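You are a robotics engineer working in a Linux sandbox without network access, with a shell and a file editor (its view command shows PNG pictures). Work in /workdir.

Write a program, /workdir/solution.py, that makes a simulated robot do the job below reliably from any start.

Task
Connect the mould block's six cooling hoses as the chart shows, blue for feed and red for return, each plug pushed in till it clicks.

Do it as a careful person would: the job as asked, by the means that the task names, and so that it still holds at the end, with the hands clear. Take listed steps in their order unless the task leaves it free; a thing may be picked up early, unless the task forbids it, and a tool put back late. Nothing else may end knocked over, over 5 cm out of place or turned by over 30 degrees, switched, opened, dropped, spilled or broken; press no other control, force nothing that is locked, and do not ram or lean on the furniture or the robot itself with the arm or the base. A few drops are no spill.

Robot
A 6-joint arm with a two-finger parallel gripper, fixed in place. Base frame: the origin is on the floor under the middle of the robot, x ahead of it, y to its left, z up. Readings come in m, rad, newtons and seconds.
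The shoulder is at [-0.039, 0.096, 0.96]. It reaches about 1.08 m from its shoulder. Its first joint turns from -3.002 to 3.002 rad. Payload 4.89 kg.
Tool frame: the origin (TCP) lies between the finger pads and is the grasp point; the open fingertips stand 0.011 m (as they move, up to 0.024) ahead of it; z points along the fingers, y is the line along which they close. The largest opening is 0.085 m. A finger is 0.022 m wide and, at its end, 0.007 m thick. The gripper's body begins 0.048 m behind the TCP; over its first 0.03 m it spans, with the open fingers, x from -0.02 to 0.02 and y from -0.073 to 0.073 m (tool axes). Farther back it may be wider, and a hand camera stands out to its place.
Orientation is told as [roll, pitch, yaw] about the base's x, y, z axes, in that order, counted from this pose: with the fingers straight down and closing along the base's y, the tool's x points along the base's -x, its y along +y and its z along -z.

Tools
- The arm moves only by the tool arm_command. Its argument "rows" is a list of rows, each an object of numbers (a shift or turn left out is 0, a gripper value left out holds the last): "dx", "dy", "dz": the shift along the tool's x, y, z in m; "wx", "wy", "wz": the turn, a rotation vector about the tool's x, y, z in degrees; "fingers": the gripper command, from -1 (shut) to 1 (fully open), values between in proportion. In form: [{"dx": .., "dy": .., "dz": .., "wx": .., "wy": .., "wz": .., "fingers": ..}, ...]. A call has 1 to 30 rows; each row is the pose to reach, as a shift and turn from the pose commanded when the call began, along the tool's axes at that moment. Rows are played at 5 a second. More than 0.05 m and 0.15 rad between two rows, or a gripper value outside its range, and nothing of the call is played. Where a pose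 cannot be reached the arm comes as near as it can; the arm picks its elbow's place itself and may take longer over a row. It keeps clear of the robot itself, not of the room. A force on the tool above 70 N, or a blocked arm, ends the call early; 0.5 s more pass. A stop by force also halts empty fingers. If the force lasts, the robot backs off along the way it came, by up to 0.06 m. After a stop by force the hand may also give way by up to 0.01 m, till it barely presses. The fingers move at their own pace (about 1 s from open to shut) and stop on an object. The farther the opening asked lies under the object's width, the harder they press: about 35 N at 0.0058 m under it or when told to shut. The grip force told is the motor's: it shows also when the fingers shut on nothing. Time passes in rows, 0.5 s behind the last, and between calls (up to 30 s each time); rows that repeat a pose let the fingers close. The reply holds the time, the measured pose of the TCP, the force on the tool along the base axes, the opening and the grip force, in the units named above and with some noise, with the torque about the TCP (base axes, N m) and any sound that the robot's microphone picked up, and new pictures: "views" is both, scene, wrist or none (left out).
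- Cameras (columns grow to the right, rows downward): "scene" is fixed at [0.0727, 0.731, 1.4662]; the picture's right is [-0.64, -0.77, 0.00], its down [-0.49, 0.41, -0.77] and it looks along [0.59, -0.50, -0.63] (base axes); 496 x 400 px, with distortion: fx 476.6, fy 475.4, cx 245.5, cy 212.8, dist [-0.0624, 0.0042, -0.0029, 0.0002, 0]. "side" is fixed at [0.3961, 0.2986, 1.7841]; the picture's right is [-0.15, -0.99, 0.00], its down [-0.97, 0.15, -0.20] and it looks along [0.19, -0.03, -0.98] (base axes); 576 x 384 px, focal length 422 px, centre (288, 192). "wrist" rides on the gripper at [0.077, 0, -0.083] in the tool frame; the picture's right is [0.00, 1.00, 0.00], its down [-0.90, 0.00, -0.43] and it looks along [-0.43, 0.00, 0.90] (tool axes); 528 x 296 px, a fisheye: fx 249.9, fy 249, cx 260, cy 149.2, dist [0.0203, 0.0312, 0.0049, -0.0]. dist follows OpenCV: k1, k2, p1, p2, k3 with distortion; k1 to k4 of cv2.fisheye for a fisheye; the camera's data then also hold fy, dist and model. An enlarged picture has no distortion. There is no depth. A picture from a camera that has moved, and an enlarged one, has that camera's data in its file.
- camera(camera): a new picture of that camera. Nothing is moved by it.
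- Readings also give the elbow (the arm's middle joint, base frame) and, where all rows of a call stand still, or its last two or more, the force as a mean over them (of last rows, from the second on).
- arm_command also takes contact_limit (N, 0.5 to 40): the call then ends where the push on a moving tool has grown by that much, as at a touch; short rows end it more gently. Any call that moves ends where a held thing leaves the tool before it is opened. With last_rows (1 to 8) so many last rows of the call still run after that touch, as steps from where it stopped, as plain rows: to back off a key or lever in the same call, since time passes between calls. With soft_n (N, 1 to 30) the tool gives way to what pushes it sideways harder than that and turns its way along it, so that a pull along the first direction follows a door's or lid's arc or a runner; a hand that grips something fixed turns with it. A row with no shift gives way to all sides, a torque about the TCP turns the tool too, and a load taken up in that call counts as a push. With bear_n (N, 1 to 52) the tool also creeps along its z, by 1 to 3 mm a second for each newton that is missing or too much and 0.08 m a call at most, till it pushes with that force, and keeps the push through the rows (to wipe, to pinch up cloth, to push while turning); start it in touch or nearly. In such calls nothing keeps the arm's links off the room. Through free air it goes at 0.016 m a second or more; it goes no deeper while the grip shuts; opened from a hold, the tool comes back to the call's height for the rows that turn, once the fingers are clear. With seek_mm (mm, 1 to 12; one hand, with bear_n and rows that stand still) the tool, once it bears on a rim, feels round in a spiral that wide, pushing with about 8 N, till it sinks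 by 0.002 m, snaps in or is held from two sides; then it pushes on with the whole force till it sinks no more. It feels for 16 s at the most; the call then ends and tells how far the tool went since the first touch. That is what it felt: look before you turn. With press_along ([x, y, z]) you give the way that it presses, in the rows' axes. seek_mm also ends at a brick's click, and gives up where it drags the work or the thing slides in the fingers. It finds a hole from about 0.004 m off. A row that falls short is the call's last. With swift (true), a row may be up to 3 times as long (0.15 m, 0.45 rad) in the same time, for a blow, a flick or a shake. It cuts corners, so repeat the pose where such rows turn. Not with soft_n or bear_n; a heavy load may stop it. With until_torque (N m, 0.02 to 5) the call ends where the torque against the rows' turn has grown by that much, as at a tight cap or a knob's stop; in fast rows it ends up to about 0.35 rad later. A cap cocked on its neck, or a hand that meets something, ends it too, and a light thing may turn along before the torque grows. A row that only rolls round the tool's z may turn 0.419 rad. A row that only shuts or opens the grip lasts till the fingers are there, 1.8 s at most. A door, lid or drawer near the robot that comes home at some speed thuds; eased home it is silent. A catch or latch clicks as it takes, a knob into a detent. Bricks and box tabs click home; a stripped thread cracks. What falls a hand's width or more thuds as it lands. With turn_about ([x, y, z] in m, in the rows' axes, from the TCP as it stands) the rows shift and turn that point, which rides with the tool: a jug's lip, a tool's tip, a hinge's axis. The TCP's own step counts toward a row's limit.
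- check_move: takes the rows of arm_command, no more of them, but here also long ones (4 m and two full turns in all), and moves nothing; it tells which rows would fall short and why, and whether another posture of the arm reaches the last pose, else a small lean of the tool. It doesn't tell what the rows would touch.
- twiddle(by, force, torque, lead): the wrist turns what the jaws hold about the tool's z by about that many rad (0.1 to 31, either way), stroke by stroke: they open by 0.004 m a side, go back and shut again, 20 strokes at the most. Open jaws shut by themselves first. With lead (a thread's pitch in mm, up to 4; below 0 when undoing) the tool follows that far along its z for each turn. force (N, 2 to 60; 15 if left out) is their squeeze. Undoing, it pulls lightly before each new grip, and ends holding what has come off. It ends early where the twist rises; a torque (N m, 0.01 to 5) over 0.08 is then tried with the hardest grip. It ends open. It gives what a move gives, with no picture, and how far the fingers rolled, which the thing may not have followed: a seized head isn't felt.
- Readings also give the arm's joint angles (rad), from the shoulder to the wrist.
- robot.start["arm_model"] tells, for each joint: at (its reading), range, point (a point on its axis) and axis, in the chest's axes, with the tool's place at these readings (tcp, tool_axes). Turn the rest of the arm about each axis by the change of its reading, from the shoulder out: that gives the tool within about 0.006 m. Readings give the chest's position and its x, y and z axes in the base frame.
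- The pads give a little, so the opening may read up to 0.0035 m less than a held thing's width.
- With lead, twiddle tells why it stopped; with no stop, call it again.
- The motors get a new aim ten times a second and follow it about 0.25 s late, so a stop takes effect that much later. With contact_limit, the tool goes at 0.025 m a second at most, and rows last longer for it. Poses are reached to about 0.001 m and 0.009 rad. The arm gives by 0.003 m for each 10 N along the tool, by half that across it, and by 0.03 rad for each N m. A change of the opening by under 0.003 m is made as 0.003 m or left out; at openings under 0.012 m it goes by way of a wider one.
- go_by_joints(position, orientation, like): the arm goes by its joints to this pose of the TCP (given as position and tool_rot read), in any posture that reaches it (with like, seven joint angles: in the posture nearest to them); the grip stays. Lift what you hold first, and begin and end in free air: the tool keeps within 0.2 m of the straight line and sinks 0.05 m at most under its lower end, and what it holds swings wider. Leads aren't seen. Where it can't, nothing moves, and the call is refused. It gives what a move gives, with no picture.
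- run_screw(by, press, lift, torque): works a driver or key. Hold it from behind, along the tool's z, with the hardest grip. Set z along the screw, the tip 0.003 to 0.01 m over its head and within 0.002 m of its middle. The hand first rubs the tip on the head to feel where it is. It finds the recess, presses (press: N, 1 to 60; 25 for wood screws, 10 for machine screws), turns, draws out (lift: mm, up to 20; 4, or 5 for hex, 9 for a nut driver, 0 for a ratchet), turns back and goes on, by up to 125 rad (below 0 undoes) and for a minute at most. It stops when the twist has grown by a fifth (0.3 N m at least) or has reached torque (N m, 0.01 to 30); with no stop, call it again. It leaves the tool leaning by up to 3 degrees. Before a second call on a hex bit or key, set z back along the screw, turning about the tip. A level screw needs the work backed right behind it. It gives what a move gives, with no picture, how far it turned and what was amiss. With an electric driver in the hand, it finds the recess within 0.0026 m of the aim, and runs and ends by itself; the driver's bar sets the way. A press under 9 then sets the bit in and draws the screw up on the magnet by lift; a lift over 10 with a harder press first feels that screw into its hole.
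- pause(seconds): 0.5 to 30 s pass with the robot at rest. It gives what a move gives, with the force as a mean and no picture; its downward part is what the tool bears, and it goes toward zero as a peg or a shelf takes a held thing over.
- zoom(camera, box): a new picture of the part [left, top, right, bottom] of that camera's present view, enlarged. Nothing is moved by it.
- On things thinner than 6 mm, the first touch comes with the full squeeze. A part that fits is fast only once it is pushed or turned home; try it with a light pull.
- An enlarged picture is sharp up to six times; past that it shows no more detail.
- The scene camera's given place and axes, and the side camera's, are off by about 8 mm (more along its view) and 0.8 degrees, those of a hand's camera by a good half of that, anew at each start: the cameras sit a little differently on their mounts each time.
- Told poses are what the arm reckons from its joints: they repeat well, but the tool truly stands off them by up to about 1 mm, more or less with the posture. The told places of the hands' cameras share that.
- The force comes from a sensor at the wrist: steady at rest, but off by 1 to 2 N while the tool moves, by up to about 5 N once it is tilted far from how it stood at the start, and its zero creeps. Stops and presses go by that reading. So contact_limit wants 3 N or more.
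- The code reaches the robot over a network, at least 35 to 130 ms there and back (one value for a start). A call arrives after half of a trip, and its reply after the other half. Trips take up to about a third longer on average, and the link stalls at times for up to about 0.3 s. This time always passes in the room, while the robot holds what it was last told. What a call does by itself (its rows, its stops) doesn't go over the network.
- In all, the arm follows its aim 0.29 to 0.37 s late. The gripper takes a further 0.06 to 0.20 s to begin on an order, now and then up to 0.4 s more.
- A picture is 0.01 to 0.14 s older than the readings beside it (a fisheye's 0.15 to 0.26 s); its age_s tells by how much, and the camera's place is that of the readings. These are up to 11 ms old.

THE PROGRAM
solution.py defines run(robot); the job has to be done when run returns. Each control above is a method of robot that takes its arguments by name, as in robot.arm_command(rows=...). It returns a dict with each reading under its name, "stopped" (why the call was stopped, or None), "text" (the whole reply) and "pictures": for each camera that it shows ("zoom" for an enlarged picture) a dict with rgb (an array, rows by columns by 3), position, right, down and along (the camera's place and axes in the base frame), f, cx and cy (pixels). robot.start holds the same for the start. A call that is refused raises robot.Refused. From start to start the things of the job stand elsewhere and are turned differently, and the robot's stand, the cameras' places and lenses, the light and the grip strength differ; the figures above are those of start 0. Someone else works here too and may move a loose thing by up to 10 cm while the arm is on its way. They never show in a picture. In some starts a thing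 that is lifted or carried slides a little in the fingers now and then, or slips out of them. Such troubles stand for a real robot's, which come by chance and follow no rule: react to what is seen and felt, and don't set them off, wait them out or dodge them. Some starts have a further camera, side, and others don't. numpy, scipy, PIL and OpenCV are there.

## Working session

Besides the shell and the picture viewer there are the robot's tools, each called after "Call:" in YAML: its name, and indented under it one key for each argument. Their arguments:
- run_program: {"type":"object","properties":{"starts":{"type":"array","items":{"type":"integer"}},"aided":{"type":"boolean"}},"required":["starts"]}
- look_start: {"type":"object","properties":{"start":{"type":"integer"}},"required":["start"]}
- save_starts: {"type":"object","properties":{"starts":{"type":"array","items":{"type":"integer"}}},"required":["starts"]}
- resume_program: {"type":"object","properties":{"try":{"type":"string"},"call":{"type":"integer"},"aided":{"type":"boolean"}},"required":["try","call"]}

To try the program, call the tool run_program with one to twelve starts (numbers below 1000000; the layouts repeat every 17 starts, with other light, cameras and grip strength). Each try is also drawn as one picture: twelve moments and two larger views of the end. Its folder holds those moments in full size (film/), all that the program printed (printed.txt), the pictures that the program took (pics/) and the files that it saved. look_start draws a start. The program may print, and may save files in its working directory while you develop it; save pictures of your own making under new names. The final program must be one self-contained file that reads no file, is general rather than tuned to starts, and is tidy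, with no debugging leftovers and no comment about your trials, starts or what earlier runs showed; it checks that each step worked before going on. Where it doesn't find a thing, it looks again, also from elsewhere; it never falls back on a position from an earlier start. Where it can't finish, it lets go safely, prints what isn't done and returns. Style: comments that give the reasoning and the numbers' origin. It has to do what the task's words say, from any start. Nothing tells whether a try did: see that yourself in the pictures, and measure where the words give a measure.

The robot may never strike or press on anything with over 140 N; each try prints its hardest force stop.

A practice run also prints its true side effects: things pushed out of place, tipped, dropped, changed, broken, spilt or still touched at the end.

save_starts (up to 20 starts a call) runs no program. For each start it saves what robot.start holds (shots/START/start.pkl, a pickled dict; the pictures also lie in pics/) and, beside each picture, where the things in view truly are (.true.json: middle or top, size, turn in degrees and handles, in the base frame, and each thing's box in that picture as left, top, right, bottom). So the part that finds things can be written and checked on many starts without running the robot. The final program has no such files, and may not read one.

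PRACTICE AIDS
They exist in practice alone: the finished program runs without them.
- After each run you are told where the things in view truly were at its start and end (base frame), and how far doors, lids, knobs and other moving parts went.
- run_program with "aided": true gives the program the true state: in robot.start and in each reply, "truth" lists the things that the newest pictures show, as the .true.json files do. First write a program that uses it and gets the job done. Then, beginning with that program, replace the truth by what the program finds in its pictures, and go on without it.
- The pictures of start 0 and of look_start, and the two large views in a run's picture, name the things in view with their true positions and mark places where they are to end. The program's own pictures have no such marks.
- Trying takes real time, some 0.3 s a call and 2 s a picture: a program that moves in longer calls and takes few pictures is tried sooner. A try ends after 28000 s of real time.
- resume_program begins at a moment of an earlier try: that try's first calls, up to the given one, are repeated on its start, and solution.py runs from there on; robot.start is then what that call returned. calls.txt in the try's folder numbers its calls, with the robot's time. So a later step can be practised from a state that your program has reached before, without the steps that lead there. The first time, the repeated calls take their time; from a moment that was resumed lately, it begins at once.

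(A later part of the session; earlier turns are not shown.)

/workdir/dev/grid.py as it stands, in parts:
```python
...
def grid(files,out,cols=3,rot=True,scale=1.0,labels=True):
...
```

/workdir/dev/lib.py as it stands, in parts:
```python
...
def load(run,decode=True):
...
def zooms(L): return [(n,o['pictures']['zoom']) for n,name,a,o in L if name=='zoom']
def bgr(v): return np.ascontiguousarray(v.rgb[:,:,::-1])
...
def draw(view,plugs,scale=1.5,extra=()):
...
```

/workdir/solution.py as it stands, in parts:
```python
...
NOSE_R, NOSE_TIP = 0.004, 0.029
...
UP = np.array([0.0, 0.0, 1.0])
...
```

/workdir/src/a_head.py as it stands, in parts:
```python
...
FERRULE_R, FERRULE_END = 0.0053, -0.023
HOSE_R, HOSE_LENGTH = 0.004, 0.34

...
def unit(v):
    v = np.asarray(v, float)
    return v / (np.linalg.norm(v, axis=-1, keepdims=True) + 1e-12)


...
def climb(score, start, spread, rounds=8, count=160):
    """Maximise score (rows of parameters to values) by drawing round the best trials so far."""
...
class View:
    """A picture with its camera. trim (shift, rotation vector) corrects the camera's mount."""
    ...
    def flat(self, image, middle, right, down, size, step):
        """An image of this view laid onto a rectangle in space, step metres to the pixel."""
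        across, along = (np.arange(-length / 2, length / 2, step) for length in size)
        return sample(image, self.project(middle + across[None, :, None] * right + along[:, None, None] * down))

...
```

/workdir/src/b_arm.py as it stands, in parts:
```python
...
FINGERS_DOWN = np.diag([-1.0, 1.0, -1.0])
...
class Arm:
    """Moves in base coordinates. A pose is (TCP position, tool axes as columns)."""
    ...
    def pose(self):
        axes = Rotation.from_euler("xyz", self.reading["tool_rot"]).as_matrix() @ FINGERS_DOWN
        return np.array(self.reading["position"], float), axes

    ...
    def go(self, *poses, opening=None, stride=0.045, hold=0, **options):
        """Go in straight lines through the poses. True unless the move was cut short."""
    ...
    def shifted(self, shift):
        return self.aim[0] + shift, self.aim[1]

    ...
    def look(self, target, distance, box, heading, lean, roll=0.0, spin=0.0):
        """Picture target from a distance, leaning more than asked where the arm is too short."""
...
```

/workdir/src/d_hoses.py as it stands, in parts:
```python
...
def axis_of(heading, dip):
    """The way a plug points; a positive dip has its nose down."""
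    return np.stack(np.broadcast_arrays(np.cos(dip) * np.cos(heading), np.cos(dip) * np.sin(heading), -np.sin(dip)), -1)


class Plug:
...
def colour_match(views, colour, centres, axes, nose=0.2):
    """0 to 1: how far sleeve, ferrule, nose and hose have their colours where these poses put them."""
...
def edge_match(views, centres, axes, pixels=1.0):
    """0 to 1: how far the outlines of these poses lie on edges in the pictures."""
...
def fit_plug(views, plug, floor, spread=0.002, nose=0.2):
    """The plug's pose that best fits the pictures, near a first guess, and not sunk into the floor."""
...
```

```bash
cd /workdir && cat src/d_hoses.py; cat dev/lib.py dev/m1.py dev/rec.py dev/build.py dev/t_plugs.py
```

```text
# ---------------------------------------------------------------- plugs

def axis_of(heading, dip):
    """The way a plug points; a positive dip has its nose down."""
    return np.stack(np.broadcast_arrays(np.cos(dip) * np.cos(heading), np.cos(dip) * np.sin(heading), -np.sin(dip)), -1)


class Plug:
    def __init__(self, colour, centre, axis, score=1.0):
        self.colour, self.centre, self.axis, self.score = colour, centre, axis, score
        self.socket = None                   # the socket that its nose is in
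        self.mate = None                     # the plug at the hose's other end
        self.hose = self.at(FERRULE_END)[None]           # its hose's middle line, from the ferrule on

    def at(self, along):
        return self.centre + np.multiply.outer(along, self.axis)

    @property
    def heading(self):
        return heading_of(self.axis)

    @property
    def dip(self):
        return -math.asin(self.axis[2])

    def balls(self):
        """The plug as a row of balls: (x, y, z, radius)."""
        along = np.array([-0.019, -0.009, -0.003, 0.003, 0.009, 0.018, 0.025])
        return np.c_[self.at(along), [FERRULE_R] + [SLEEVE_R] * 4 + [NOSE_R] * 2]


def ring(alongs, radius, degrees):
    """Points on a plug as (along, sideways, toward the camera); 0 degrees faces the camera."""
    return np.array([(t, radius * math.sin(math.radians(d)), radius * math.cos(math.radians(d)))
                     for t in alongs for d in degrees])


def on_plug(view, centres, axes, points):
    """Where those points are in the picture, for many poses of the plug at once."""
    sideways = unit(np.cross(axes, view.origin - centres))
    frames = np.stack([axes, sideways, np.cross(sideways, axes)], -2)
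    return view.project(centres[:, None] + points @ frames)


SLEEVE_SPOTS = ring((-0.01, -0.003, 0.003, 0.01), SLEEVE_R, (-50, 0, 50))
FERRULE_SPOTS = ring((-0.016, -0.0205), FERRULE_R, (-35, 0, 35))
NOSE_SPOTS = ring((0.019, 0.023, 0.027), NOSE_R, (0,))
HOSE_SPOTS = ring((-0.028, -0.032, -0.036), HOSE_R, (0,))
SIDES = np.vstack([ring(np.linspace(-0.011, 0.011, 6), SLEEVE_R, (-90, 90)),
                   ring((-0.0175, -0.0195, -0.0215), FERRULE_R, (-90, 90)),
                   ring((0.02, 0.023, 0.026), NOSE_R, (-90, 90))])
ARC = (-40, -20, 0, 20, 40)
RIMS = np.vstack([ring([-SLEEVE_HALF], FERRULE_R, ARC), ring([FERRULE_END], HOSE_R, ARC)])
FRONT_RIMS = np.vstack([ring([SLEEVE_HALF - 0.0003], SLEEVE_R - 0.0003, (-55, *ARC, 55)),
                        ring([NOSE_TIP - 0.0002], NOSE_R - 0.0002, (-30, 0, 30))])


def colour_match(views, colour, centres, axes, nose=0.2):
    """0 to 1: how far sleeve, ferrule, nose and hose have their colours where these poses put them."""
    total, seen = 0.0, 0.0
    for view in views:
        def share(tint, spots):
            return sample(view.tint(tint), on_plug(view, centres, axes, spots)).mean(1)
        sleeve, ferrule = share(colour, SLEEVE_SPOTS), share("brass", FERRULE_SPOTS)
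        match = sleeve * ((0.75 - nose) * np.sqrt(ferrule) + 0.25 * ferrule * share(colour, HOSE_SPOTS)
                          + nose * share("brass", NOSE_SPOTS))
        shown = view.shows(view.project(centres), 10)
        total, seen = total + match * shown, seen + shown
    return total / np.maximum(seen, min(2, len(views)))


def edge_match(views, centres, axes, pixels=1.0):
    """0 to 1: how far the outlines of these poses lie on edges in the pictures."""
    total = 0.0
    for view in views:
        step = pixels / view.pixels_per_metre(centres[0])
        # A front rim's outline is its near half seen from behind, its far half seen from ahead.
        facing = np.sign(axes[0] @ (centres[0] - view.origin))
        points = np.vstack([SIDES, RIMS, FRONT_RIMS * [1, 1, facing]])
        across = np.where(np.arange(len(points))[:, None] < len(SIDES), [0, step, 0], [step, 0, 0])
        inner, outer = (sample(view.contrast(), on_plug(view, centres, axes, points + k * across)) for k in (-1, 1))
        jump = np.linalg.norm(inner - outer, axis=-1)
        total = total + (jump / (jump + 0.25)).mean(1)
    return total / len(views)


def fit_plug(views, plug, floor, spread=0.002, nose=0.2):
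    """The plug's pose that best fits the pictures, near a first guess, and not sunk into the floor."""
    def poses(x):
        return x[:, :3], axis_of(x[:, 3], x[:, 4])

    def score(x):
        centres, axes = poses(x)
        lowest = np.minimum(centres[:, 2] - SLEEVE_R - SLEEVE_HALF * abs(axes[:, 2]),
                            centres[:, 2] - NOSE_R + NOSE_TIP * axes[:, 2])
        return (0.3 * colour_match(views, plug.colour, centres, axes, nose) + edge_match(views, centres, axes)
                - 30 * np.maximum(floor - 0.001 - lowest, 0))

    views = [view for view in views if view.shows(view.project(plug.centre), 10)] or views
    x = climb(score, [*plug.centre, plug.heading, plug.dip], spread * np.array([1, 1, 1.5, 50, 60]), rounds=10)
    centres, axes = poses(x[None])
    return Plug(plug.colour, centres[0], axes[0], colour_match(views, plug.colour, centres, axes, nose)[0])


def brass_spots(rig, views):
    """Points before the rig at which at least two views show brass: ferrules and noses."""
    step, size = 0.0025, (1.1, 0.44)
    middle = rig.middle - (size[1] / 2 - 0.02) * rig.ahead - SOCKET_HEIGHT * UP
    heights = np.arange(0.008, 0.085, 0.005)
    blurred = [cv2.GaussianBlur(view.tint("brass"), (0, 0), 2) for view in views]
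    shares = np.array([[view.flat(image, middle + z * UP, rig.left, rig.ahead, size, step) for z in heights]
                       for view, image in zip(views, blurred)])
    volume = shares.mean(0) * (np.sort(shares, 0)[-2] > 0.4)
    z, row, column = np.nonzero((volume > 0) & (volume == ndimage.maximum_filter(volume, (7, 5, 5))))
    spots = (middle + heights[z, None] * UP + (column[:, None] * step - size[0] / 2) * rig.left
             + (row[:, None] * step - size[1] / 2) * rig.ahead)
    return spots[np.argsort(-volume[z, row, column])[:90]]


def find_plugs(rig, views):
    """Every plug in the pictures: those in sockets, then those that lie free."""
    plugs = []
    for name, mouth in rig.sockets.items():
        centres = mouth - np.arange(SLEEVE_HALF, NOSE_TIP - 0.002, 0.002)[:, None] * rig.inward[name]
        axes = np.tile(rig.inward[name], (len(centres), 1))
        matches = {colour: colour_match(views, colour, centres, axes, nose=0) for colour in ("blue", "red")}
        colour = max(matches, key=lambda c: matches[c].max())
        if matches[colour].max() > 0.5:
            plug = fit_plug(views, Plug(colour, centres[matches[colour].argmax()], axes[0]), rig.bench, 0.001, nose=0)
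            if plug.score > 0.55 and np.linalg.norm(np.cross(plug.centre - mouth, rig.inward[name])) < 0.006:
                plug.socket = name
                plugs.append(plug)

    def known(centre, reach):
        return any(np.linalg.norm(centre - plug.centre) < reach for plug in plugs)

    turns = axis_of(*np.mgrid[0:2 * math.pi:0.17, -0.2:1.0:0.2].reshape(2, -1))
    axes, guesses = np.vstack([turns, turns]), []
    for spot in brass_spots(rig, views):
        centres = np.vstack([spot + 0.018 * turns, spot - 0.022 * turns])    # taken as a ferrule, as a nose
        free = (rig.gap(centres) > 0.005) & (centres[:, 2] > rig.bench + 0.004)
        for colour in ("blue", "red"):
            match = colour_match(views, colour, centres, axes) * free
            guesses.append(Plug(colour, centres[match.argmax()], axes[match.argmax()], match.max()))
    for guess in sorted(guesses, key=lambda guess: -guess.score):
        if guess.score > 0.35 and not known(guess.centre, 0.012):
            plug = fit_plug(views, guess, rig.bench)
            # Both ends are brass, so try it the other way round as well.
            plug = max(plug, fit_plug(views, Plug(plug.colour, plug.centre, -plug.axis), rig.bench, 0.001), key=lambda p: p.score)
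            print('  guess', guess.colour, guess.centre, round(guess.score, 2), '->', plug.centre, round(plug.heading, 2), round(plug.dip, 2), round(plug.score, 2), round(edge_match(views, plug.centre[None], plug.axis[None])[0], 2)) if VERBOSE else 0  #D
            if plug.score > 0.45 and not known(plug.centre, 0.014):
                plugs.append(plug)
    return plugs
VERBOSE = False  #D


# ---------------------------------------------------------------- hoses

STEP = 0.005                                 # between the points of a traced hose
HIDDEN = 0.45                                # the credit for a point at which a hose might be, unseen


def hose_map(rig, view, colour):
    """Per pixel, 1 on a hose's middle line, 0 on the bare bench.

    The middle is one radius from an edge, which also holds where two hoses lie side by side.
    """
    radius = HOSE_R * view.pixels_per_metre(view.on_level(view.size / 2, rig.bench + 0.015))
    fine = cv2.resize(view.tint(colour), None, fx=3, fy=3, interpolation=cv2.INTER_LINEAR) > 0.5
    depth = cv2.distanceTransform(fine.astype(np.uint8), cv2.DIST_L2, 5)[1::3, 1::3] / 3
    credit = np.maximum(1 - abs(depth - radius) / radius, HIDDEN * np.minimum(depth / radius, 1))
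    other = np.maximum(view.tint("red" if colour == "blue" else "blue"), view.tint("brass"))
    credit = np.maximum(credit, HIDDEN * cv2.erode(other, disc(1))).astype(np.float32)
    for part, (_, paint, *_) in PARTS.items():
        if paint == colour:
            cv2.fillConvexPoly(credit, cv2.convexHull(np.int32(view.project(rig.corners(part)))), HIDDEN)
    return credit


def half_traces(rig, views, maps, plug):
    """The likeliest courses of a plug's hose to just past its middle, and the misfit summed along each."""
    swerves = np.mgrid[-0.3:0.31:0.15, -0.2:0.21:0.2].reshape(2, -1).T      # a hose bends by 17 mm radius at most
    paths, costs = plug.at(FERRULE_END)[None, None], np.zeros((1, 1))
    ways = np.array([[plug.heading + math.pi, -plug.dip]])
    for _ in range(int(HOSE_LENGTH / 2 / STEP) + 2):
        tried = (ways[:, None] + swerves).reshape(-1, 2)
        parent = np.repeat(np.arange(len(ways)), len(swerves))
        points = paths[parent, -1] + STEP * axis_of(*tried.T)
        credit = np.mean([sample(image, view.project(points), HIDDEN) for view, image in zip(views, maps)], 0)
        cost = (costs[parent, -1] + 1 - credit + np.tile(swerves**2 @ [1.5, 1.5], len(ways))
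                + 200 * np.maximum(rig.bench + HOSE_R - 0.001 - points[:, 2], 0))
        order = np.argsort(cost)[:1500]
        cells = np.floor(np.c_[points[order] / [0.002, 0.002, 0.004], tried[order] / 0.25]).astype(np.int64)
        keep = order[np.sort(np.unique(cells @ 1000 ** np.arange(5), return_index=True)[1])[:350]]
        paths = np.concatenate([paths[parent[keep]], points[keep, None]], 1)
        costs, ways = np.c_[costs[parent[keep]], cost[keep]], tried[keep]
    return paths, costs


def join(first, second):
    """The best whole hose made of two half traces that meet head on: (misfit per point, course)."""
    best = (1.0, None)
    for i, j in ((-1, -1), (-2, -2), (-3, -3), (-4, -4), (-1, -2), (-2, -3), (-3, -4)):
        gaps = cdist(first[0][:, i], second[0][:, j])
        kinks = cdist(first[0][:, i] - first[0][:, i - 1], second[0][:, j - 1] - second[0][:, j]) / STEP
        count = first[0].shape[1] + second[0].shape[1] + i + j
        misfit = (first[1][:, i, None] + second[1][:, j] + (gaps / 0.003) ** 2 + 3 * kinks**2
                  + ((count * STEP - HOSE_LENGTH) / 0.012) ** 2) / count
        a, b = np.unravel_index(misfit.argmin(), misfit.shape)
        if misfit[a, b] < best[0]:
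            best = (misfit[a, b], np.vstack([first[0][a, :i], second[0][b, j::-1]]))
    return best


def pair_up(rig, views, plugs, colour):
    """Trace the hoses of one colour and give each plug its mate."""
    plugs = [plug for plug in plugs if plug.colour == colour]
    maps = [hose_map(rig, view, colour) for view in views]
    halves = [half_traces(rig, views, maps, plug) for plug in plugs]
    hoses = {pair: join(halves[pair[0]], halves[pair[1]]) for pair in itertools.combinations(range(len(plugs)), 2)}
    hoses = {pair: hose for pair, hose in hoses.items() if hose[0] < 0.55}
    print('  hoses', {k: (round(float(v[0]), 2), len(v[1])) for k, v in hoses.items()}) if VERBOSE else 0  #D

    def worth(pairs):                        # two hoses can't run along one line
        shared = sum((cdist(hoses[a][1], hoses[b][1]).min(1) < HOSE_R).mean() for a, b in itertools.combinations(pairs, 2))
        return sum(0.6 - hoses[pair][0] for pair in pairs) - shared

    choices = [pairs for count in range(4) for pairs in itertools.combinations(hoses, count)
               if len({end for pair in pairs for end in pair}) == 2 * count]
    for plug, (paths, _) in zip(plugs, halves):
        plug.hose = paths[0]
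    for a, b in max(choices, key=worth):
        plugs[a].mate, plugs[a].hose = plugs[b], hoses[a, b][1]
        plugs[b].mate, plugs[b].hose = plugs[a], hoses[a, b][1][::-1]
import glob,pickle,sys,time
sys.path.insert(0,'/workdir/dev')
from grid import grid
for _p in sorted(glob.glob('/workdir/src/*.py')): exec(compile(open(_p).read(),_p,'exec'))
np.set_printoptions(precision=4,suppress=True,linewidth=220)
def load(run,decode=True):
    out=[]
    f=open(glob.glob(f'/workdir/runs/{run}/log.pkl')[0],'rb')
    while True:
        try: n,name,args,o=pickle.load(f)
        except (EOFError,pickle.UnpicklingError): break
        if decode:
            for P in o.get('pictures',{}).values(): P['rgb']=cv2.imdecode(P['rgb'],1)
        out.append((n,name,args,o))
    return out
def zooms(L): return [(n,o['pictures']['zoom']) for n,name,a,o in L if name=='zoom']
def bgr(v): return np.ascontiguousarray(v.rgb[:,:,::-1])
def rig_of_run(run):
    m,h,t=pickle.load(open(glob.glob(f'/workdir/runs/{run}/rig.pkl')[0],'rb')); return Rig(m,h),t
def draw(view,plugs,scale=1.5,extra=()):
    im=cv2.resize(bgr(view),None,fx=scale,fy=scale,interpolation=cv2.INTER_CUBIC)
    P=lambda X:np.int32(((view.project(X)+0.5)*scale-0.5)*16)
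    cols=[(0,255,255),(255,255,0),(255,0,255),(255,255,255),(0,160,255),(0,255,0)]*3; k=0; done=set()
    for p in plugs:
        if id(p) not in done:
            cv2.polylines(im,[P(p.hose)],False,cols[k] if p.mate else (0,0,0),1,cv2.LINE_AA,4); k+=1; done.add(id(p.mate))
        for uv in on_plug(view,p.centre[None],p.axis[None],np.vstack([SIDES,RIMS,FRONT_RIMS]))[0]:
            cv2.circle(im,tuple(np.int32(((uv+0.5)*scale-0.5)*16)),8,(0,255,255) if p.socket is None else (0,255,0),-1,cv2.LINE_AA,4)
    for X in extra: cv2.circle(im,tuple(P(X)),40,(255,255,255),1,cv2.LINE_AA,4)
    return im
def run(robot):
    arm=Arm(robot)
    rig,views=survey(arm)
    print('trim',arm.trim,'bench',round(rig.bench,4),np.array(list(rig.headings.values())),rig.sockets['1'],rig.sockets['6'])
    pickle_=__import__('pickle'); pickle_.dump((list(rig.middles.values()),list(rig.headings.values()),arm.trim),open('rig.pkl','wb'))
    try: print(' '.join(l.colour[0]+l.left+l.right for l in read_chart(arm,rig,views)))
    except Failed as e: print(e)
    for s in (-0.15,0.15):
        c=rig.middle+s*rig.left-0.03*rig.ahead-SOCKET_HEIGHT*UP
        for lean,roll in ((-0.15,0.25),(0.25,0.0),(-0.05,-0.22)):
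            arm.look(c,0.39,WIDE_BOX,rig.heading,lean,roll)
    arm.go(hold=6,opening=0); print(arm.reading['finger_force'])


import pickle as _pk, time as _tm
np.set_printoptions(precision=4, suppress=True, linewidth=220)
class _Rec:
    def __init__(s, robot):
        s._r = robot; s.start = robot.start; s.Refused = robot.Refused; s.n = 0
        s._f = open('log.pkl', 'wb'); s._put('start', {}, robot.start)
    def _put(s, name, args, o):
        o = dict(o)
        if 'pictures' in o:
            o['pictures'] = {k: dict(P, rgb=cv2.imencode('.png', np.asarray(P['rgb']))[1]) for k, P in o['pictures'].items()}
        _pk.dump((s.n, name, args, o), s._f); s._f.flush(); s.n += 1
    def __getattr__(s, name):
        def call(**kw):
            o = getattr(s._r, name)(**kw)
            s._put(name, kw, o)
            if name == 'arm_command' and (o['stopped'] or 'heard' in o['text']):
                print(f"   [{s.n-1}] t={o['t']} F={o.get('mean force') or o['ft_force']} w={o['width']}", o['stopped'] or '', *[l for l in o['text'].splitlines() if l.startswith('heard')])
            return o
        return call
_run = run
def run(robot):
    global REC
    REC = _Rec(robot)
    _run(REC)
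"""python3 dev/build.py [main.py|-] [--final]: join the parts into solution.py"""
import sys,glob
parts=sorted(glob.glob('/workdir/src/*.py'))
s=''.join(open(p).read() for p in parts)
args=[a for a in sys.argv[1:] if not a.startswith('--')]
if '--final' in sys.argv:
    s=''.join(l for l in s.splitlines(True) if not l.rstrip().endswith('#D'))
else:
    for a in args: s+='\n\n'+open(a).read()
    s+=open('/workdir/dev/rec.py').read()
compile(s,'solution.py','exec')
open('/workdir/solution.py','w').write(s); print(len(s.splitlines()),'lines')
exec(open('/workdir/dev/lib.py').read())
VERBOSE='-v' in sys.argv
ims=[]
for s in [int(a) for a in sys.argv[1:] if a[0]!='-']:
    run=f'010_start{s}'; rig,trim=rig_of_run(run); L=load(run); Z=zooms(L)
    truth=[t for n,name,a,o in L for t in o.get('truth',[]) if 'plug' in t['name']]
    T=np.unique(np.array([t['centre'] for t in truth]),axis=0)
    for colour,ZZ in (('red',Z[-6:-3]),('blue',Z[-3:])):
        views=[View(P,trim) for n,P in ZZ]
        t0=time.time(); plugs=find_plugs(rig,views); t1=time.time()
        pair_up(rig,views,plugs,colour); t2=time.time()
        mine=[p for p in plugs if p.colour==colour]
        E=np.array([(p.at(0.003)-T)[np.linalg.norm(p.at(0.003)-T,axis=1).argmin()] for p in mine])*1000
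        print(s,colour,len(mine),sum(p.mate is not None for p in mine),'len',sorted({len(p.hose) for p in mine}),'min',round(min(p.score for p in mine),2),'err',np.median(E,0).round(1),np.abs(E).max(0).round(1),'dips',np.round([p.dip for p in mine],2),f'{t1-t0:.1f} {t2-t1:.1f}s')
        ims.append(draw(views[0],mine,1.25))
grid(ims,'view/g.png',3)
```

```bash
cd /workdir && sed -i 's/HOSE_R, HOSE_LENGTH = 0.004, 0.34/HOSE_R, HOSE_LENGTH = 0.004, 0.332/' src/a_head.py && ls runs/004_start0 runs/008_start0 runs/008_start0/film && cat dev/base0.py dev/e3.py dev/e6.py dev/e7.py dev/grid.py
```

```text
runs/004_start0:
after.pkl
after.png
calls.txt
film
film.png
grip.pkl
grip.png
in.pkl
in.png
in3.pkl
in3.png
in8.pkl
in8.png
lift.pkl
lift.png
near.pkl
near.png
pics
pre.pkl
pre.png
printed.txt
scene_after.pkl
scene_after.png
scene_lift.pkl
scene_lift.png
solution.py

runs/008_start0:
calls.txt
ferrule.pkl
ferrule.png
film
film.png
pics
printed.txt
scene_flank.pkl
scene_flank.png
scene_front.pkl
scene_front.png
solution.py

runs/008_start0/film:
00_13s.png
01_19s.png
02_26s.png
03_31s.png
04_36s.png
05_42s.png
06_53s.png
07_58s.png
08_64s.png
09_65s.png
10_72s.png
11_72s.png
import math, pickle, time
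import numpy as np, cv2
from scipy.spatial.transform import Rotation as Rot

DOWN = np.diag([-1.0, 1.0, -1.0])
def rot_of(rpy): return Rot.from_euler('xyz', rpy).as_matrix() @ DOWN
def hand(yaw=0.0, pitch=0.0):
    # pitch>0 : fingers lean forward
    return Rot.from_euler('z', yaw).as_matrix() @ Rot.from_euler('y', -pitch).as_matrix() @ DOWN

class Arm:
    def __init__(s, robot):
        s.r = robot; s.last = robot.start
        s.p = np.array(s.last['position'], float); s.R = rot_of(s.last['tool_rot']); s.log=[]
    def rows(s, p, R, step=0.04, turn=0.12, n=1):
        d = s.R.T @ (np.array(p) - s.p); w = Rot.from_matrix(s.R.T @ R).as_rotvec()
        n = max(n, math.ceil(np.linalg.norm(d)/step), math.ceil(np.linalg.norm(w)/turn))
        out=[]
        for i in range(1,n+1):
            a=d*i/n; b=np.degrees(w)*i/n
            out.append(dict(dx=a[0],dy=a[1],dz=a[2],wx=b[0],wy=b[1],wz=b[2]))
        return out
    def go(s, p, R=None, fingers=None, step=0.04, hold=0, **kw):
        R = s.R if R is None else R
        rows = s.rows(p,R,step)
        rows += [dict(rows[-1]) for _ in range(hold)]
        rows=[{k:float(v) for k,v in r.items()} for r in rows]
        if fingers is not None:
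            for r in rows: r['fingers']=fingers
        o = s.r.arm_command(rows=rows, **kw); s.last=o
        if o['stopped'] or 'bear_n' in kw or 'soft_n' in kw:
            s.p=np.array(o['position']); s.R=rot_of(o['tool_rot'])
        else: s.p=np.array(p,float); s.R=R
        print('GO',np.round(p,4),'|',' | '.join(l for l in o['text'].split('\n') if not l.startswith(('joint','elbow','chest'))))
        return o
    def pic(s,name,cam='wrist',box=None):
        o = s.r.camera(camera=cam) if box is None else s.r.zoom(camera=cam, box=box)
        k = list(o['pictures'])[0]; P=o['pictures'][k]
        pickle.dump(dict(P=P,o={a:b for a,b in o.items() if a!='pictures'},last={a:b for a,b in s.last.items() if a!='pictures'}),open(name+'.pkl','wb'))
        cv2.imwrite(name+'.png',P['rgb'][:,:,::-1])
        
        return P
def fo(w): return w/0.0852*2-1
def show(o):
    for t in o.get('truth',[]):
        if 'blue hose plug'==t['name']: print('   ',t['centre'],t['yaw'],t['tilt'],t['foot_top_z'])
def run(robot):
    a=Arm(robot)
    a.go([0.6,0.4,0.95],hand(0,0),hold=0)
    h=math.radians(-13); u=np.array([math.cos(h),math.sin(h),0])
    S=np.array([0.682,0.426,0.7485])-0.004*u
    pitch=0.26
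    R=hand(h,pitch)
    off=np.array([0,0,0.018])
    a.go(S-R@off+[0,0,0.05],R,fingers=fo(0.035),hold=1)
    a.pic('pre',box=[180,110,340,270])
    a.go(S-R@off+[0,0,0.008],R,hold=1)
    a.go(S-R@off-[0,0,0.008],R,contact_limit=4,step=0.002)
    a.go(S-R@off,R,hold=2)
    a.go(a.p,R,fingers=-1,hold=3)
    a.pic('grip',box=[200,110,320,230])
    a.go(a.p+[0,0,0.05],hold=2)
    a.pic('lift',box=[200,110,320,230])
    a.pic('scene_lift','scene',box=[100,220,260,380])
    H=np.array([0.7559,0.4694,0.7878]); n=np.array([1,0,0.]); R=hand(0,pitch)
    a.go(H-n*0.036-R@off,R,hold=3)
    a.pic('near',box=[200,110,320,230])
    o=robot.camera(camera='wrist'); show(o)
    for k in range(14):
        a.go(H-n*(0.032-0.0015*k)-R@off,R,hold=2)
        if k in (3,8): a.pic('in%d'%k,box=[200,110,320,230])
        if abs(a.last['ft_force'][0])>35: break
    a.pic('in',box=[200,110,320,230])
    o=robot.camera(camera='wrist'); show(o)
    a.go(a.p,R,fingers=fo(0.03),hold=3)
    a.go(a.p+[-0.02,0,0.12],hold=2)
    a.pic('after')
    a.pic('scene_after','scene',box=[70,200,270,400])
def fo(w): return w/0.0852*2-1
def show(o):
    for t in o.get('truth',[])[:9]:
        print('   ',t['name'],t['centre'],t.get('yaw'),t.get('tilt'),t.get('corners'))
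def run(robot):
    a=Arm(robot)
    off=np.array([0,0,0.018]); pitch=0.26
    H=np.array([0.7559,0.4698,0.7878]); n=np.array([1,0,0.]); R0=hand(0,pitch)
    a.p=np.array([0.7153,0.4694,0.8052]); a.R=R0
    p0=a.p.copy()
    box=[60,120,360,400]
    for k,d in enumerate([[-0.04,0,0.06],[-0.04,0,0.14],[-0.04,0,0.22],[-0.04,0,0.30],[-0.04,0,0.0],[-0.04,0.1,0.0],[-0.04,0,0]]):
        a.go(p0+d,hold=2,step=0.03); a.pic('scene_%d'%k,'scene',box); show(robot.camera(camera='side'))
    a.go(p0,hold=1)
    a.go(p0+[0.017,0,0],hold=2,step=0.004)
    a.go(a.p,fingers=fo(0.026),hold=1)
    a.go(p0+[0.015-0.027,0,0.0],hand(0,0.05),hold=1)
    a.pic('loose',box=[200,120,320,240]); show(robot.camera(camera='wrist'))
    a.go(a.p,fingers=fo(0.0125),hold=1)
    a.pic('shoulder',box=[200,120,320,240])
    for k in range(10):
        a.go(a.p+[0.003,0,0],hold=2)
        if a.last['ft_force'][0]<-33: break
    a.pic('shoulder2',box=[200,120,320,240]); show(robot.camera(camera='wrist'))
def fo(w): return w/0.0852*2-1
def show(o):
    for t in o.get('truth',[]):
        if 'blue hose plug'==t['name'] and t['centre'][2]>0.77: print('   ',t['centre'],t['yaw'],t['tilt'],t['foot_top_z'])
def run(robot):
    a=Arm(robot)
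    a.p=np.array([0.7243,0.4694,0.8052]); a.R=hand(0,0.05)
    for k in range(4):
        o=a.go(a.p+[0,0,0.001],hold=2)
        if 'snap' in o['text']: break
    show(robot.camera(camera='wrist'))
    # ferrule grip: pull out, lift
    a.go([0.7155,0.4697,0.8052],hand(0,0.02),hold=1)
    a.go(a.p,fingers=-1,hold=1)
    a.go(a.p+[-0.03,0,0],step=0.008,hold=1); show(robot.camera(camera='wrist'))
    a.go(a.p+[-0.02,0,0.08],hold=1); show(robot.camera(camera='wrist'))
    a.pic('ferrule',box=[200,120,320,240])
    a.go(a.p+[0,0,0.16],hold=1); show(robot.camera(camera='wrist'))
    a.go([0.66,0.4697,0.77],hold=1); show(robot.camera(camera='wrist'))
    a.go(a.p,fingers=fo(0.028),hold=1)
    a.go(a.p+[0,0,0.1])
    # hand profile
    C=robot.camera(camera='scene')['pictures']['scene']
    tgt=np.array([0.52,0.42,1.12])
    v=C['position']-tgt; v/=np.linalg.norm(v)
    yaw=math.atan2(-v[1],-v[0]); 
    for nm,R in [('front',hand(yaw,-0.5)),('flank',hand(yaw+math.pi/2,0)@Rot.from_euler('x',0.0).as_matrix())]:
        a.go(tgt,R,hold=2)
        q=np.array([C['right'],C['down'],C['along']])@(tgt+R@[0,0,-0.06]-C['position']); u=q[:2]/q[2]*C['f']+[C['cx'],C['cy']]
        print(u)
        a.pic('scene_'+nm,'scene',[int(max(0,u[0]-130)),int(max(0,u[1]-104)),int(min(496,u[0]+130)),int(min(400,u[1]+104))])
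import sys,cv2,numpy as np
def grid(files,out,cols=3,rot=True,scale=1.0,labels=True):
    ims=[]
    for f in files:
        im=cv2.imread(f) if isinstance(f,str) else f
        if rot and not (isinstance(f,str) and ('scene' in f or 'side' in f)): im=im[::-1,::-1].copy()
        if scale!=1: im=cv2.resize(im,None,fx=scale,fy=scale,interpolation=cv2.INTER_AREA if scale<1 else cv2.INTER_CUBIC)
        if labels and isinstance(f,str): cv2.putText(im,f.split('/')[-1][:-4],(3,14),0,0.5,(0,255,255),1)
        ims.append(im)
    rows=[]
    W=max(i.shape[1] for i in ims)
    for r in range(0,len(ims),cols):
        rr=ims[r:r+cols]; H=max(i.shape[0] for i in rr)
        row=np.zeros((H,W*cols,3),np.uint8)
        for k,i in enumerate(rr): row[:i.shape[0],k*W:k*W+i.shape[1]]=i
        rows.append(row)
    cv2.imwrite(out,np.vstack(rows))
if __name__=='__main__':
    grid(sys.argv[4:],sys.argv[1],int(sys.argv[2]),scale=float(sys.argv[3]))
```

View /workdir/start0/pics/000_scene.png

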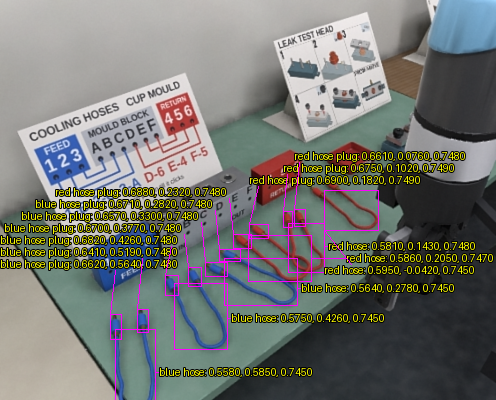

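```bash
cd /workdir && python3 dev/grid.py view/g.png 4 0.8 runs/004_start0/{pre,grip,lift,near,in3,in8,in,after}.png && python3 -c "
import pickle
for n in 'pre grip lift near in3 in8 in'.split():
    d=pickle.load(open(f'runs/004_start0/{n}.pkl','rb')); P=d['P']; print(n,P['rgb'].shape,P['f'],d['last']['position'],d['last']['tool_rot'],d['last']['width'],d['last']['ft_force'],[ (t['centre'],t.get('yaw'),t.get('tilt')) for t in d['o'].get('truth',[]) if 'plug' in t['name']][:2])
print(d['last']['text'])
"
```

```text
pre (528, 528, 3) 739.3 [0.673, 0.4276, 0.8161] [0.002, -0.258, -0.229] 0.0356 [0.7, -0.5, 0.2] [([0.662, 0.564, 0.748], 65.0, 90), ([0.641, 0.519, 0.748], 65.0, 90)]
grip (528, 528, 3) 1044.3 [0.6733, 0.4277, 0.7663] [0.002, -0.258, -0.229] 0.0168 [0.8, -0.5, 0.4] [([0.662, 0.564, 0.748], 65.0, 90), ([0.641, 0.519, 0.748], 65.0, 90)]
lift (528, 528, 3) 1044.3 [0.6735, 0.4276, 0.8161] [0.002, -0.258, -0.229] 0.0168 [0.4, -0.2, -0.9] [([0.662, 0.564, 0.748], 65.0, 90), ([0.641, 0.519, 0.748], 65.0, 90)]
near (528, 528, 3) 1044.3 [0.7153, 0.4691, 0.8055] [0.002, -0.258, 0.002] 0.0168 [0.2, -0.8, -1.1] [([0.662, 0.564, 0.748], 65.0, 90), ([0.641, 0.519, 0.748], 65.0, 90)]
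in3 (528, 528, 3) 1044.3 [0.7235, 0.4695, 0.8048] [0.002, -0.258, 0.002] 0.0168 [0.4, 0.5, -0.7] [([0.662, 0.564, 0.748], 65.0, 90), ([0.641, 0.519, 0.748], 65.0, 90)]
in8 (528, 528, 3) 1044.3 [0.728, 0.4698, 0.8055] [0.003, -0.253, 0.005] 0.0168 [-7.9, 1.1, -0.4] [([0.662, 0.564, 0.748], 65.0, 90), ([0.641, 0.519, 0.748], 65.0, 90)]
in (528, 528, 3) 1044.3 [0.7337, 0.4702, 0.8058] [0.0, -0.249, 0.003] 0.0168 [-14.2, -2.3, 1.9] [([0.662, 0.564, 0.748], 65.0, 90), ([0.641, 0.519, 0.748], 65.0, 90)]
t: 34.2
position: [0.7337, 0.4702, 0.8058]
tool_rot: [0.0, -0.249, 0.003]
ft_force: [-14.2, -2.3, 1.9]
mean force: [-13.68, -2.04, 1.85]
ft_torque: [0.1, 0.13, -0.01]
width: 0.0168
finger_force: 35.2
joint angles: [0.478, 0.895, 0.0, 1.234, 2.351, 1.684, 0.463]
elbow: [0.351, 0.159, 1.2259]
joints allow a turn about the tool's z of: [2.443, -3.491]
chest position: [-0.0003, -0.0002, 0.9601]
chest axes: [[1.0, 0.0, 0.0004], [0.0, 1.0, 0.0001], [-0.0004, -0.0001, 1.0]]
```

View /workdir/view/g.png

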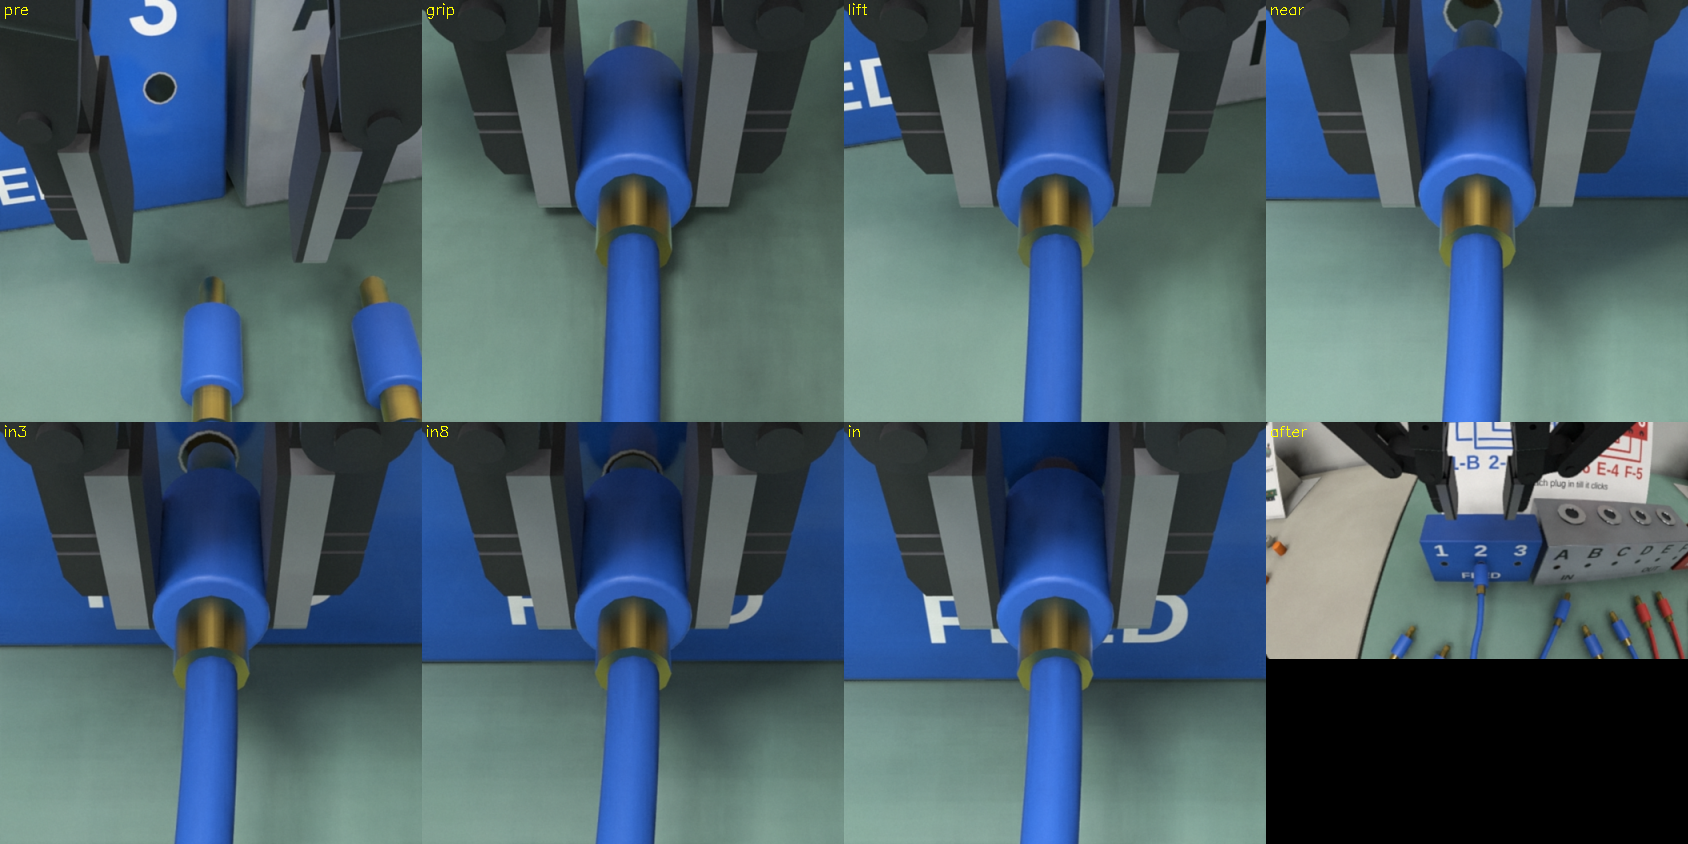

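```bash
cd /workdir && cat > dev/t_held0.py <<'EOF'
exec(open('/workdir/dev/lib.py').read())
trim=np.array([0.0004,-0.0025,0.0035,0.0015,-0.0045,-0.0034])
ims=[]
for n in 'grip lift near in3 in8 in'.split():
    d=pickle.load(open(f'runs/004_start0/{n}.pkl','rb')); v=View(d['P'],trim)
    p=np.array(d['last']['position']); R=Rotation.from_euler('xyz',d['last']['tool_rot']).as_matrix()@FINGERS_DOWN
    def poses(x):
        a=np.stack([-np.cos(x[:,3]),x[:,4],np.sin(x[:,3])],-1)
        return p+x[:,:3]@R.T, unit(a)@R.T
    x=np.array([0,0,0.018,0.26,0]); t0=time.time()
    for pix,sp in ((4,1),(1.5,0.25)):
        x=climb(lambda x:edge_match([v],*poses(x),pix)+0.3*colour_match([v],'blue',*poses(x),nose=0),x,sp*np.array([0.002,0.0007,0.002,0.06,0.01]),rounds=12,count=300)
    c,a=poses(x[None]); pl=Plug('blue',c[0],a[0])
    print(n,x,'tip',pl.at(NOSE_TIP),'c',pl.centre,round(pl.dip,3),edge_match([v],c,a,1.5),round(time.time()-t0,2))
    ims.append(draw(v,[pl],1.2)[150:,160:470])
grid(ims,'view/g.png',6)
EOF
python3 dev/t_held0.py
```

```text
grip [-0.001  -0.0001  0.0194  0.2175  0.0093] tip [0.7073 0.42   0.749 ] c [0.679  0.4263 0.7478] -0.041 [0.3552] 0.08
lift [-0.0017 -0.0002  0.0206  0.1968 -0.0036] tip [0.7084 0.4192 0.7983] c [0.6802 0.4259 0.7966] -0.061 [0.3416] 0.07
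near [-0.003  -0.0004  0.0218  0.1882 -0.0041] tip [0.7527 0.4687 0.7872] c [0.7238 0.4687 0.7852] -0.07 [0.3069] 0.08
in3 [-0.0021 -0.0003  0.021   0.1913  0.0008] tip [0.7598 0.4694 0.787 ] c [0.7309 0.4693 0.7851] -0.067 [0.3521] 0.08
in8 [-0.0039 -0.0002  0.0225  0.1753  0.    ] tip [0.7663 0.4699 0.787 ] c [0.7374 0.4697 0.7847] -0.078 [0.3592] 0.07
in [-0.0027 -0.0005  0.0216  0.1834  0.0021] tip [0.7706 0.4699 0.7874] c [0.7416 0.4697 0.7855] -0.066 [0.3325] 0.07
```

View /workdir/view/g.png

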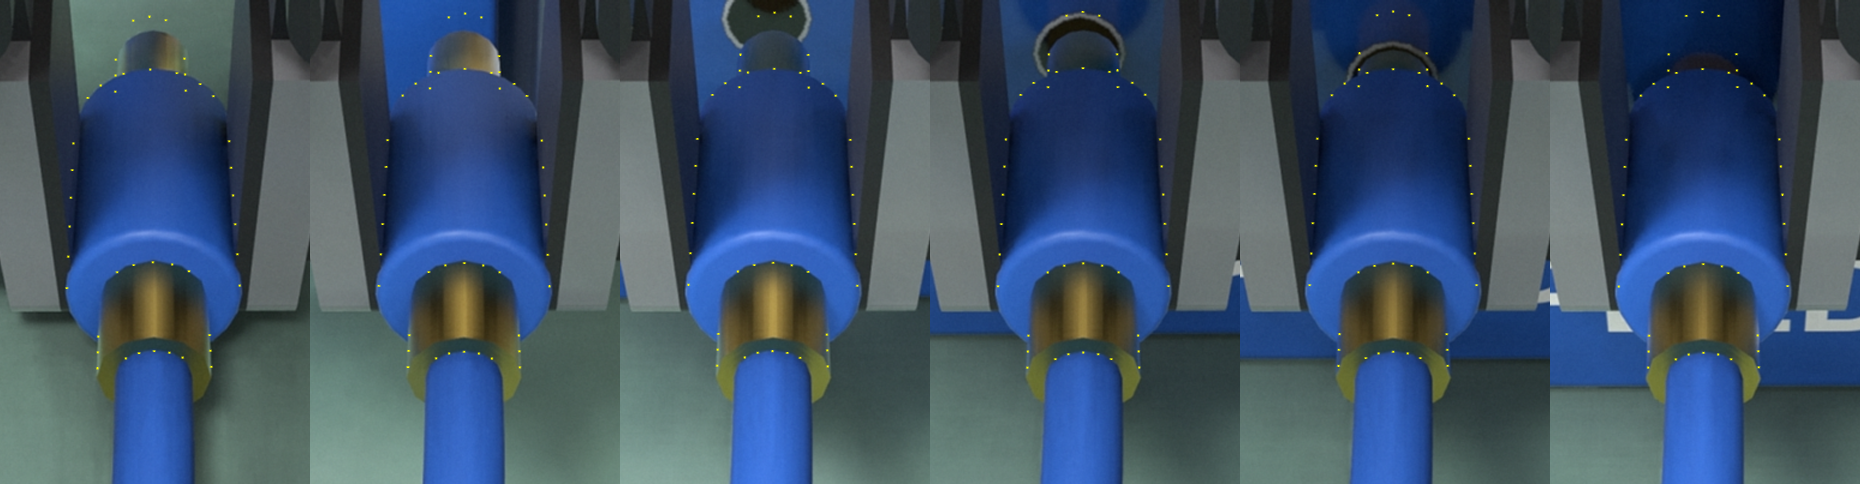

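```bash
cd /workdir && cat runs/010_start0/printed.txt | head -5; cat > dev/m2.py <<'EOF'
def run(robot):
    arm=Arm(robot)
    c=np.array([0.679,0.4265,0.7485]); h=math.radians(-13)
    B=(0.36,0.27,0.625,0.735)
    for turn,lean,d in ((1.57,-0.1,0.135),(-1.57,-0.1,0.135),(0,-0.15,0.135),(0,0.26,0.135),(-1.57,0.3,0.135),(1.57,0.3,0.135)):
        arm.go(arm.shifted(0.03*UP))
        arm.look(c,d+0.02,B,h+turn,lean)
        print(arm.pose[0])
EOF
python3 dev/build.py dev/m2.py
```

```text
trim [-0.001  -0.0036  0.0041 -0.0007 -0.0024 -0.0028] bench 0.7406 [-0.0012  0.0215  0.0016] [0.7558 0.5152 0.7886] [ 0.7559 -0.0041  0.7886]
the chart couldn't be read
26.7
799 lines
```

Call:
run_program:
  starts: [0]
  aided: true

```text
start 0: the program ran to its end; ended at 34 s after 18 calls; force stops 0; side effects: none; picture: runs/011_start0/film.png
truly, at the start (base frame, m): blue hose middle [0.558, 0.585, 0.745]; blue hose plug middle [0.662, 0.564, 0.748], turned 65.0 degrees; blue hose plug middle [0.641, 0.519, 0.748], turned 65.0 degrees; blue hose middle [0.575, 0.426, 0.745]; blue hose plug middle [0.682, 0.426, 0.748], turned 77.0 degrees; blue hose plug middle [0.67, 0.377, 0.748], turned 77.0 degrees; blue hose middle [0.564, 0.278, 0.745]; blue hose plug middle [0.657, 0.33, 0.748], turned 106.0 degrees; blue hose plug middle [0.671, 0.282, 0.748], turned 106.0 degrees; red hose middle [0.586, 0.205, 0.747]; red hose plug middle [0.688, 0.232, 0.748], turned 91.0 degrees; red hose plug middle [0.69, 0.182, 0.749], turned 91.0 degrees; red hose middle [0.581, 0.143, 0.748]; red hose plug middle [0.675, 0.102, 0.749], turned 54.0 degrees; red hose plug middle [0.661, 0.076, 0.748], turned 63.0 degrees; red hose middle [0.595, -0.042, 0.745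]
truly, at the end (base frame, m): blue hose middle [0.558, 0.585, 0.745]; blue hose plug middle [0.662, 0.564, 0.748], turned 65.0 degrees; blue hose plug middle [0.641, 0.519, 0.748], turned 65.0 degrees; blue hose middle [0.575, 0.426, 0.745]; blue hose plug middle [0.682, 0.426, 0.748], turned 77.0 degrees; blue hose plug middle [0.67, 0.377, 0.748], turned 77.0 degrees; blue hose middle [0.564, 0.278, 0.745]; blue hose plug middle [0.657, 0.33, 0.748], turned 106.0 degrees; blue hose plug middle [0.671, 0.282, 0.748], turned 106.0 degrees; red hose middle [0.586, 0.205, 0.747]; red hose plug middle [0.688, 0.232, 0.748], turned 91.0 degrees; red hose plug middle [0.69, 0.182, 0.749], turned 91.0 degrees; red hose middle [0.581, 0.143, 0.748]; red hose plug middle [0.675, 0.102, 0.749], turned 54.0 degrees; red hose plug middle [0.661, 0.076, 0.748], turned 63.0 degrees; red hose middle [0.595, -0.042, 0.745]
[0.6827 0.4415 0.8036]
[0.6759 0.4112 0.8038]
[0.6971 0.4218 0.803 ]
[0.6742 0.4269 0.8063]
[0.6801 0.4333 0.806 ]
[0.6772 0.4189 0.8061]
```

```bash
cd /workdir && cat > dev/t_prof.py <<'EOF'
exec(open('/workdir/dev/lib.py').read())
L=load('011_start0'); Z=zooms(L)
trim=np.array([-0.0003,-0.003,0.0038,0.0004,-0.0034,-0.0031])
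V=[View(P,trim) for n,P in Z]
pl=fit_plug(V,Plug('blue',np.array([0.679,0.4265,0.7485]),axis_of(-0.227,0.0)),0.74)
print(pl.centre,pl.heading,pl.dip,V[0].rgb.shape,V[0].f)
ims=[]
for v in V[:4]:
    side=unit(np.cross(pl.axis,v.origin-pl.centre))
    im=v.flat(bgr(v),pl.centre,pl.axis,side,(0.07,0.026),0.00008)
    for k in range(-35,36):
        x=int(round((k+35)*12.5)); cv2.line(im,(x,0),(x,14 if k%5==0 else 6),(0,255,255),1)
    for k in range(-13,14):
        y=int(round((k+13)*12.5)); cv2.line(im,(0,y),(14 if k%5==0 else 6,y),(0,255,255),1)
    ims.append(im); print(np.degrees(np.arccos(unit(pl.centre-v.origin)@pl.axis)))
grid(ims,'view/g.png',2,rot=False)
EOF
python3 dev/t_prof.py
```

```text
[0.6785 0.4263 0.749 ] -0.23535042531467384 -0.010764932874237732 (528, 528, 3) 897.5
91.13125145254017
91.06538795137698
75.15391622941591
51.78141109606796
```

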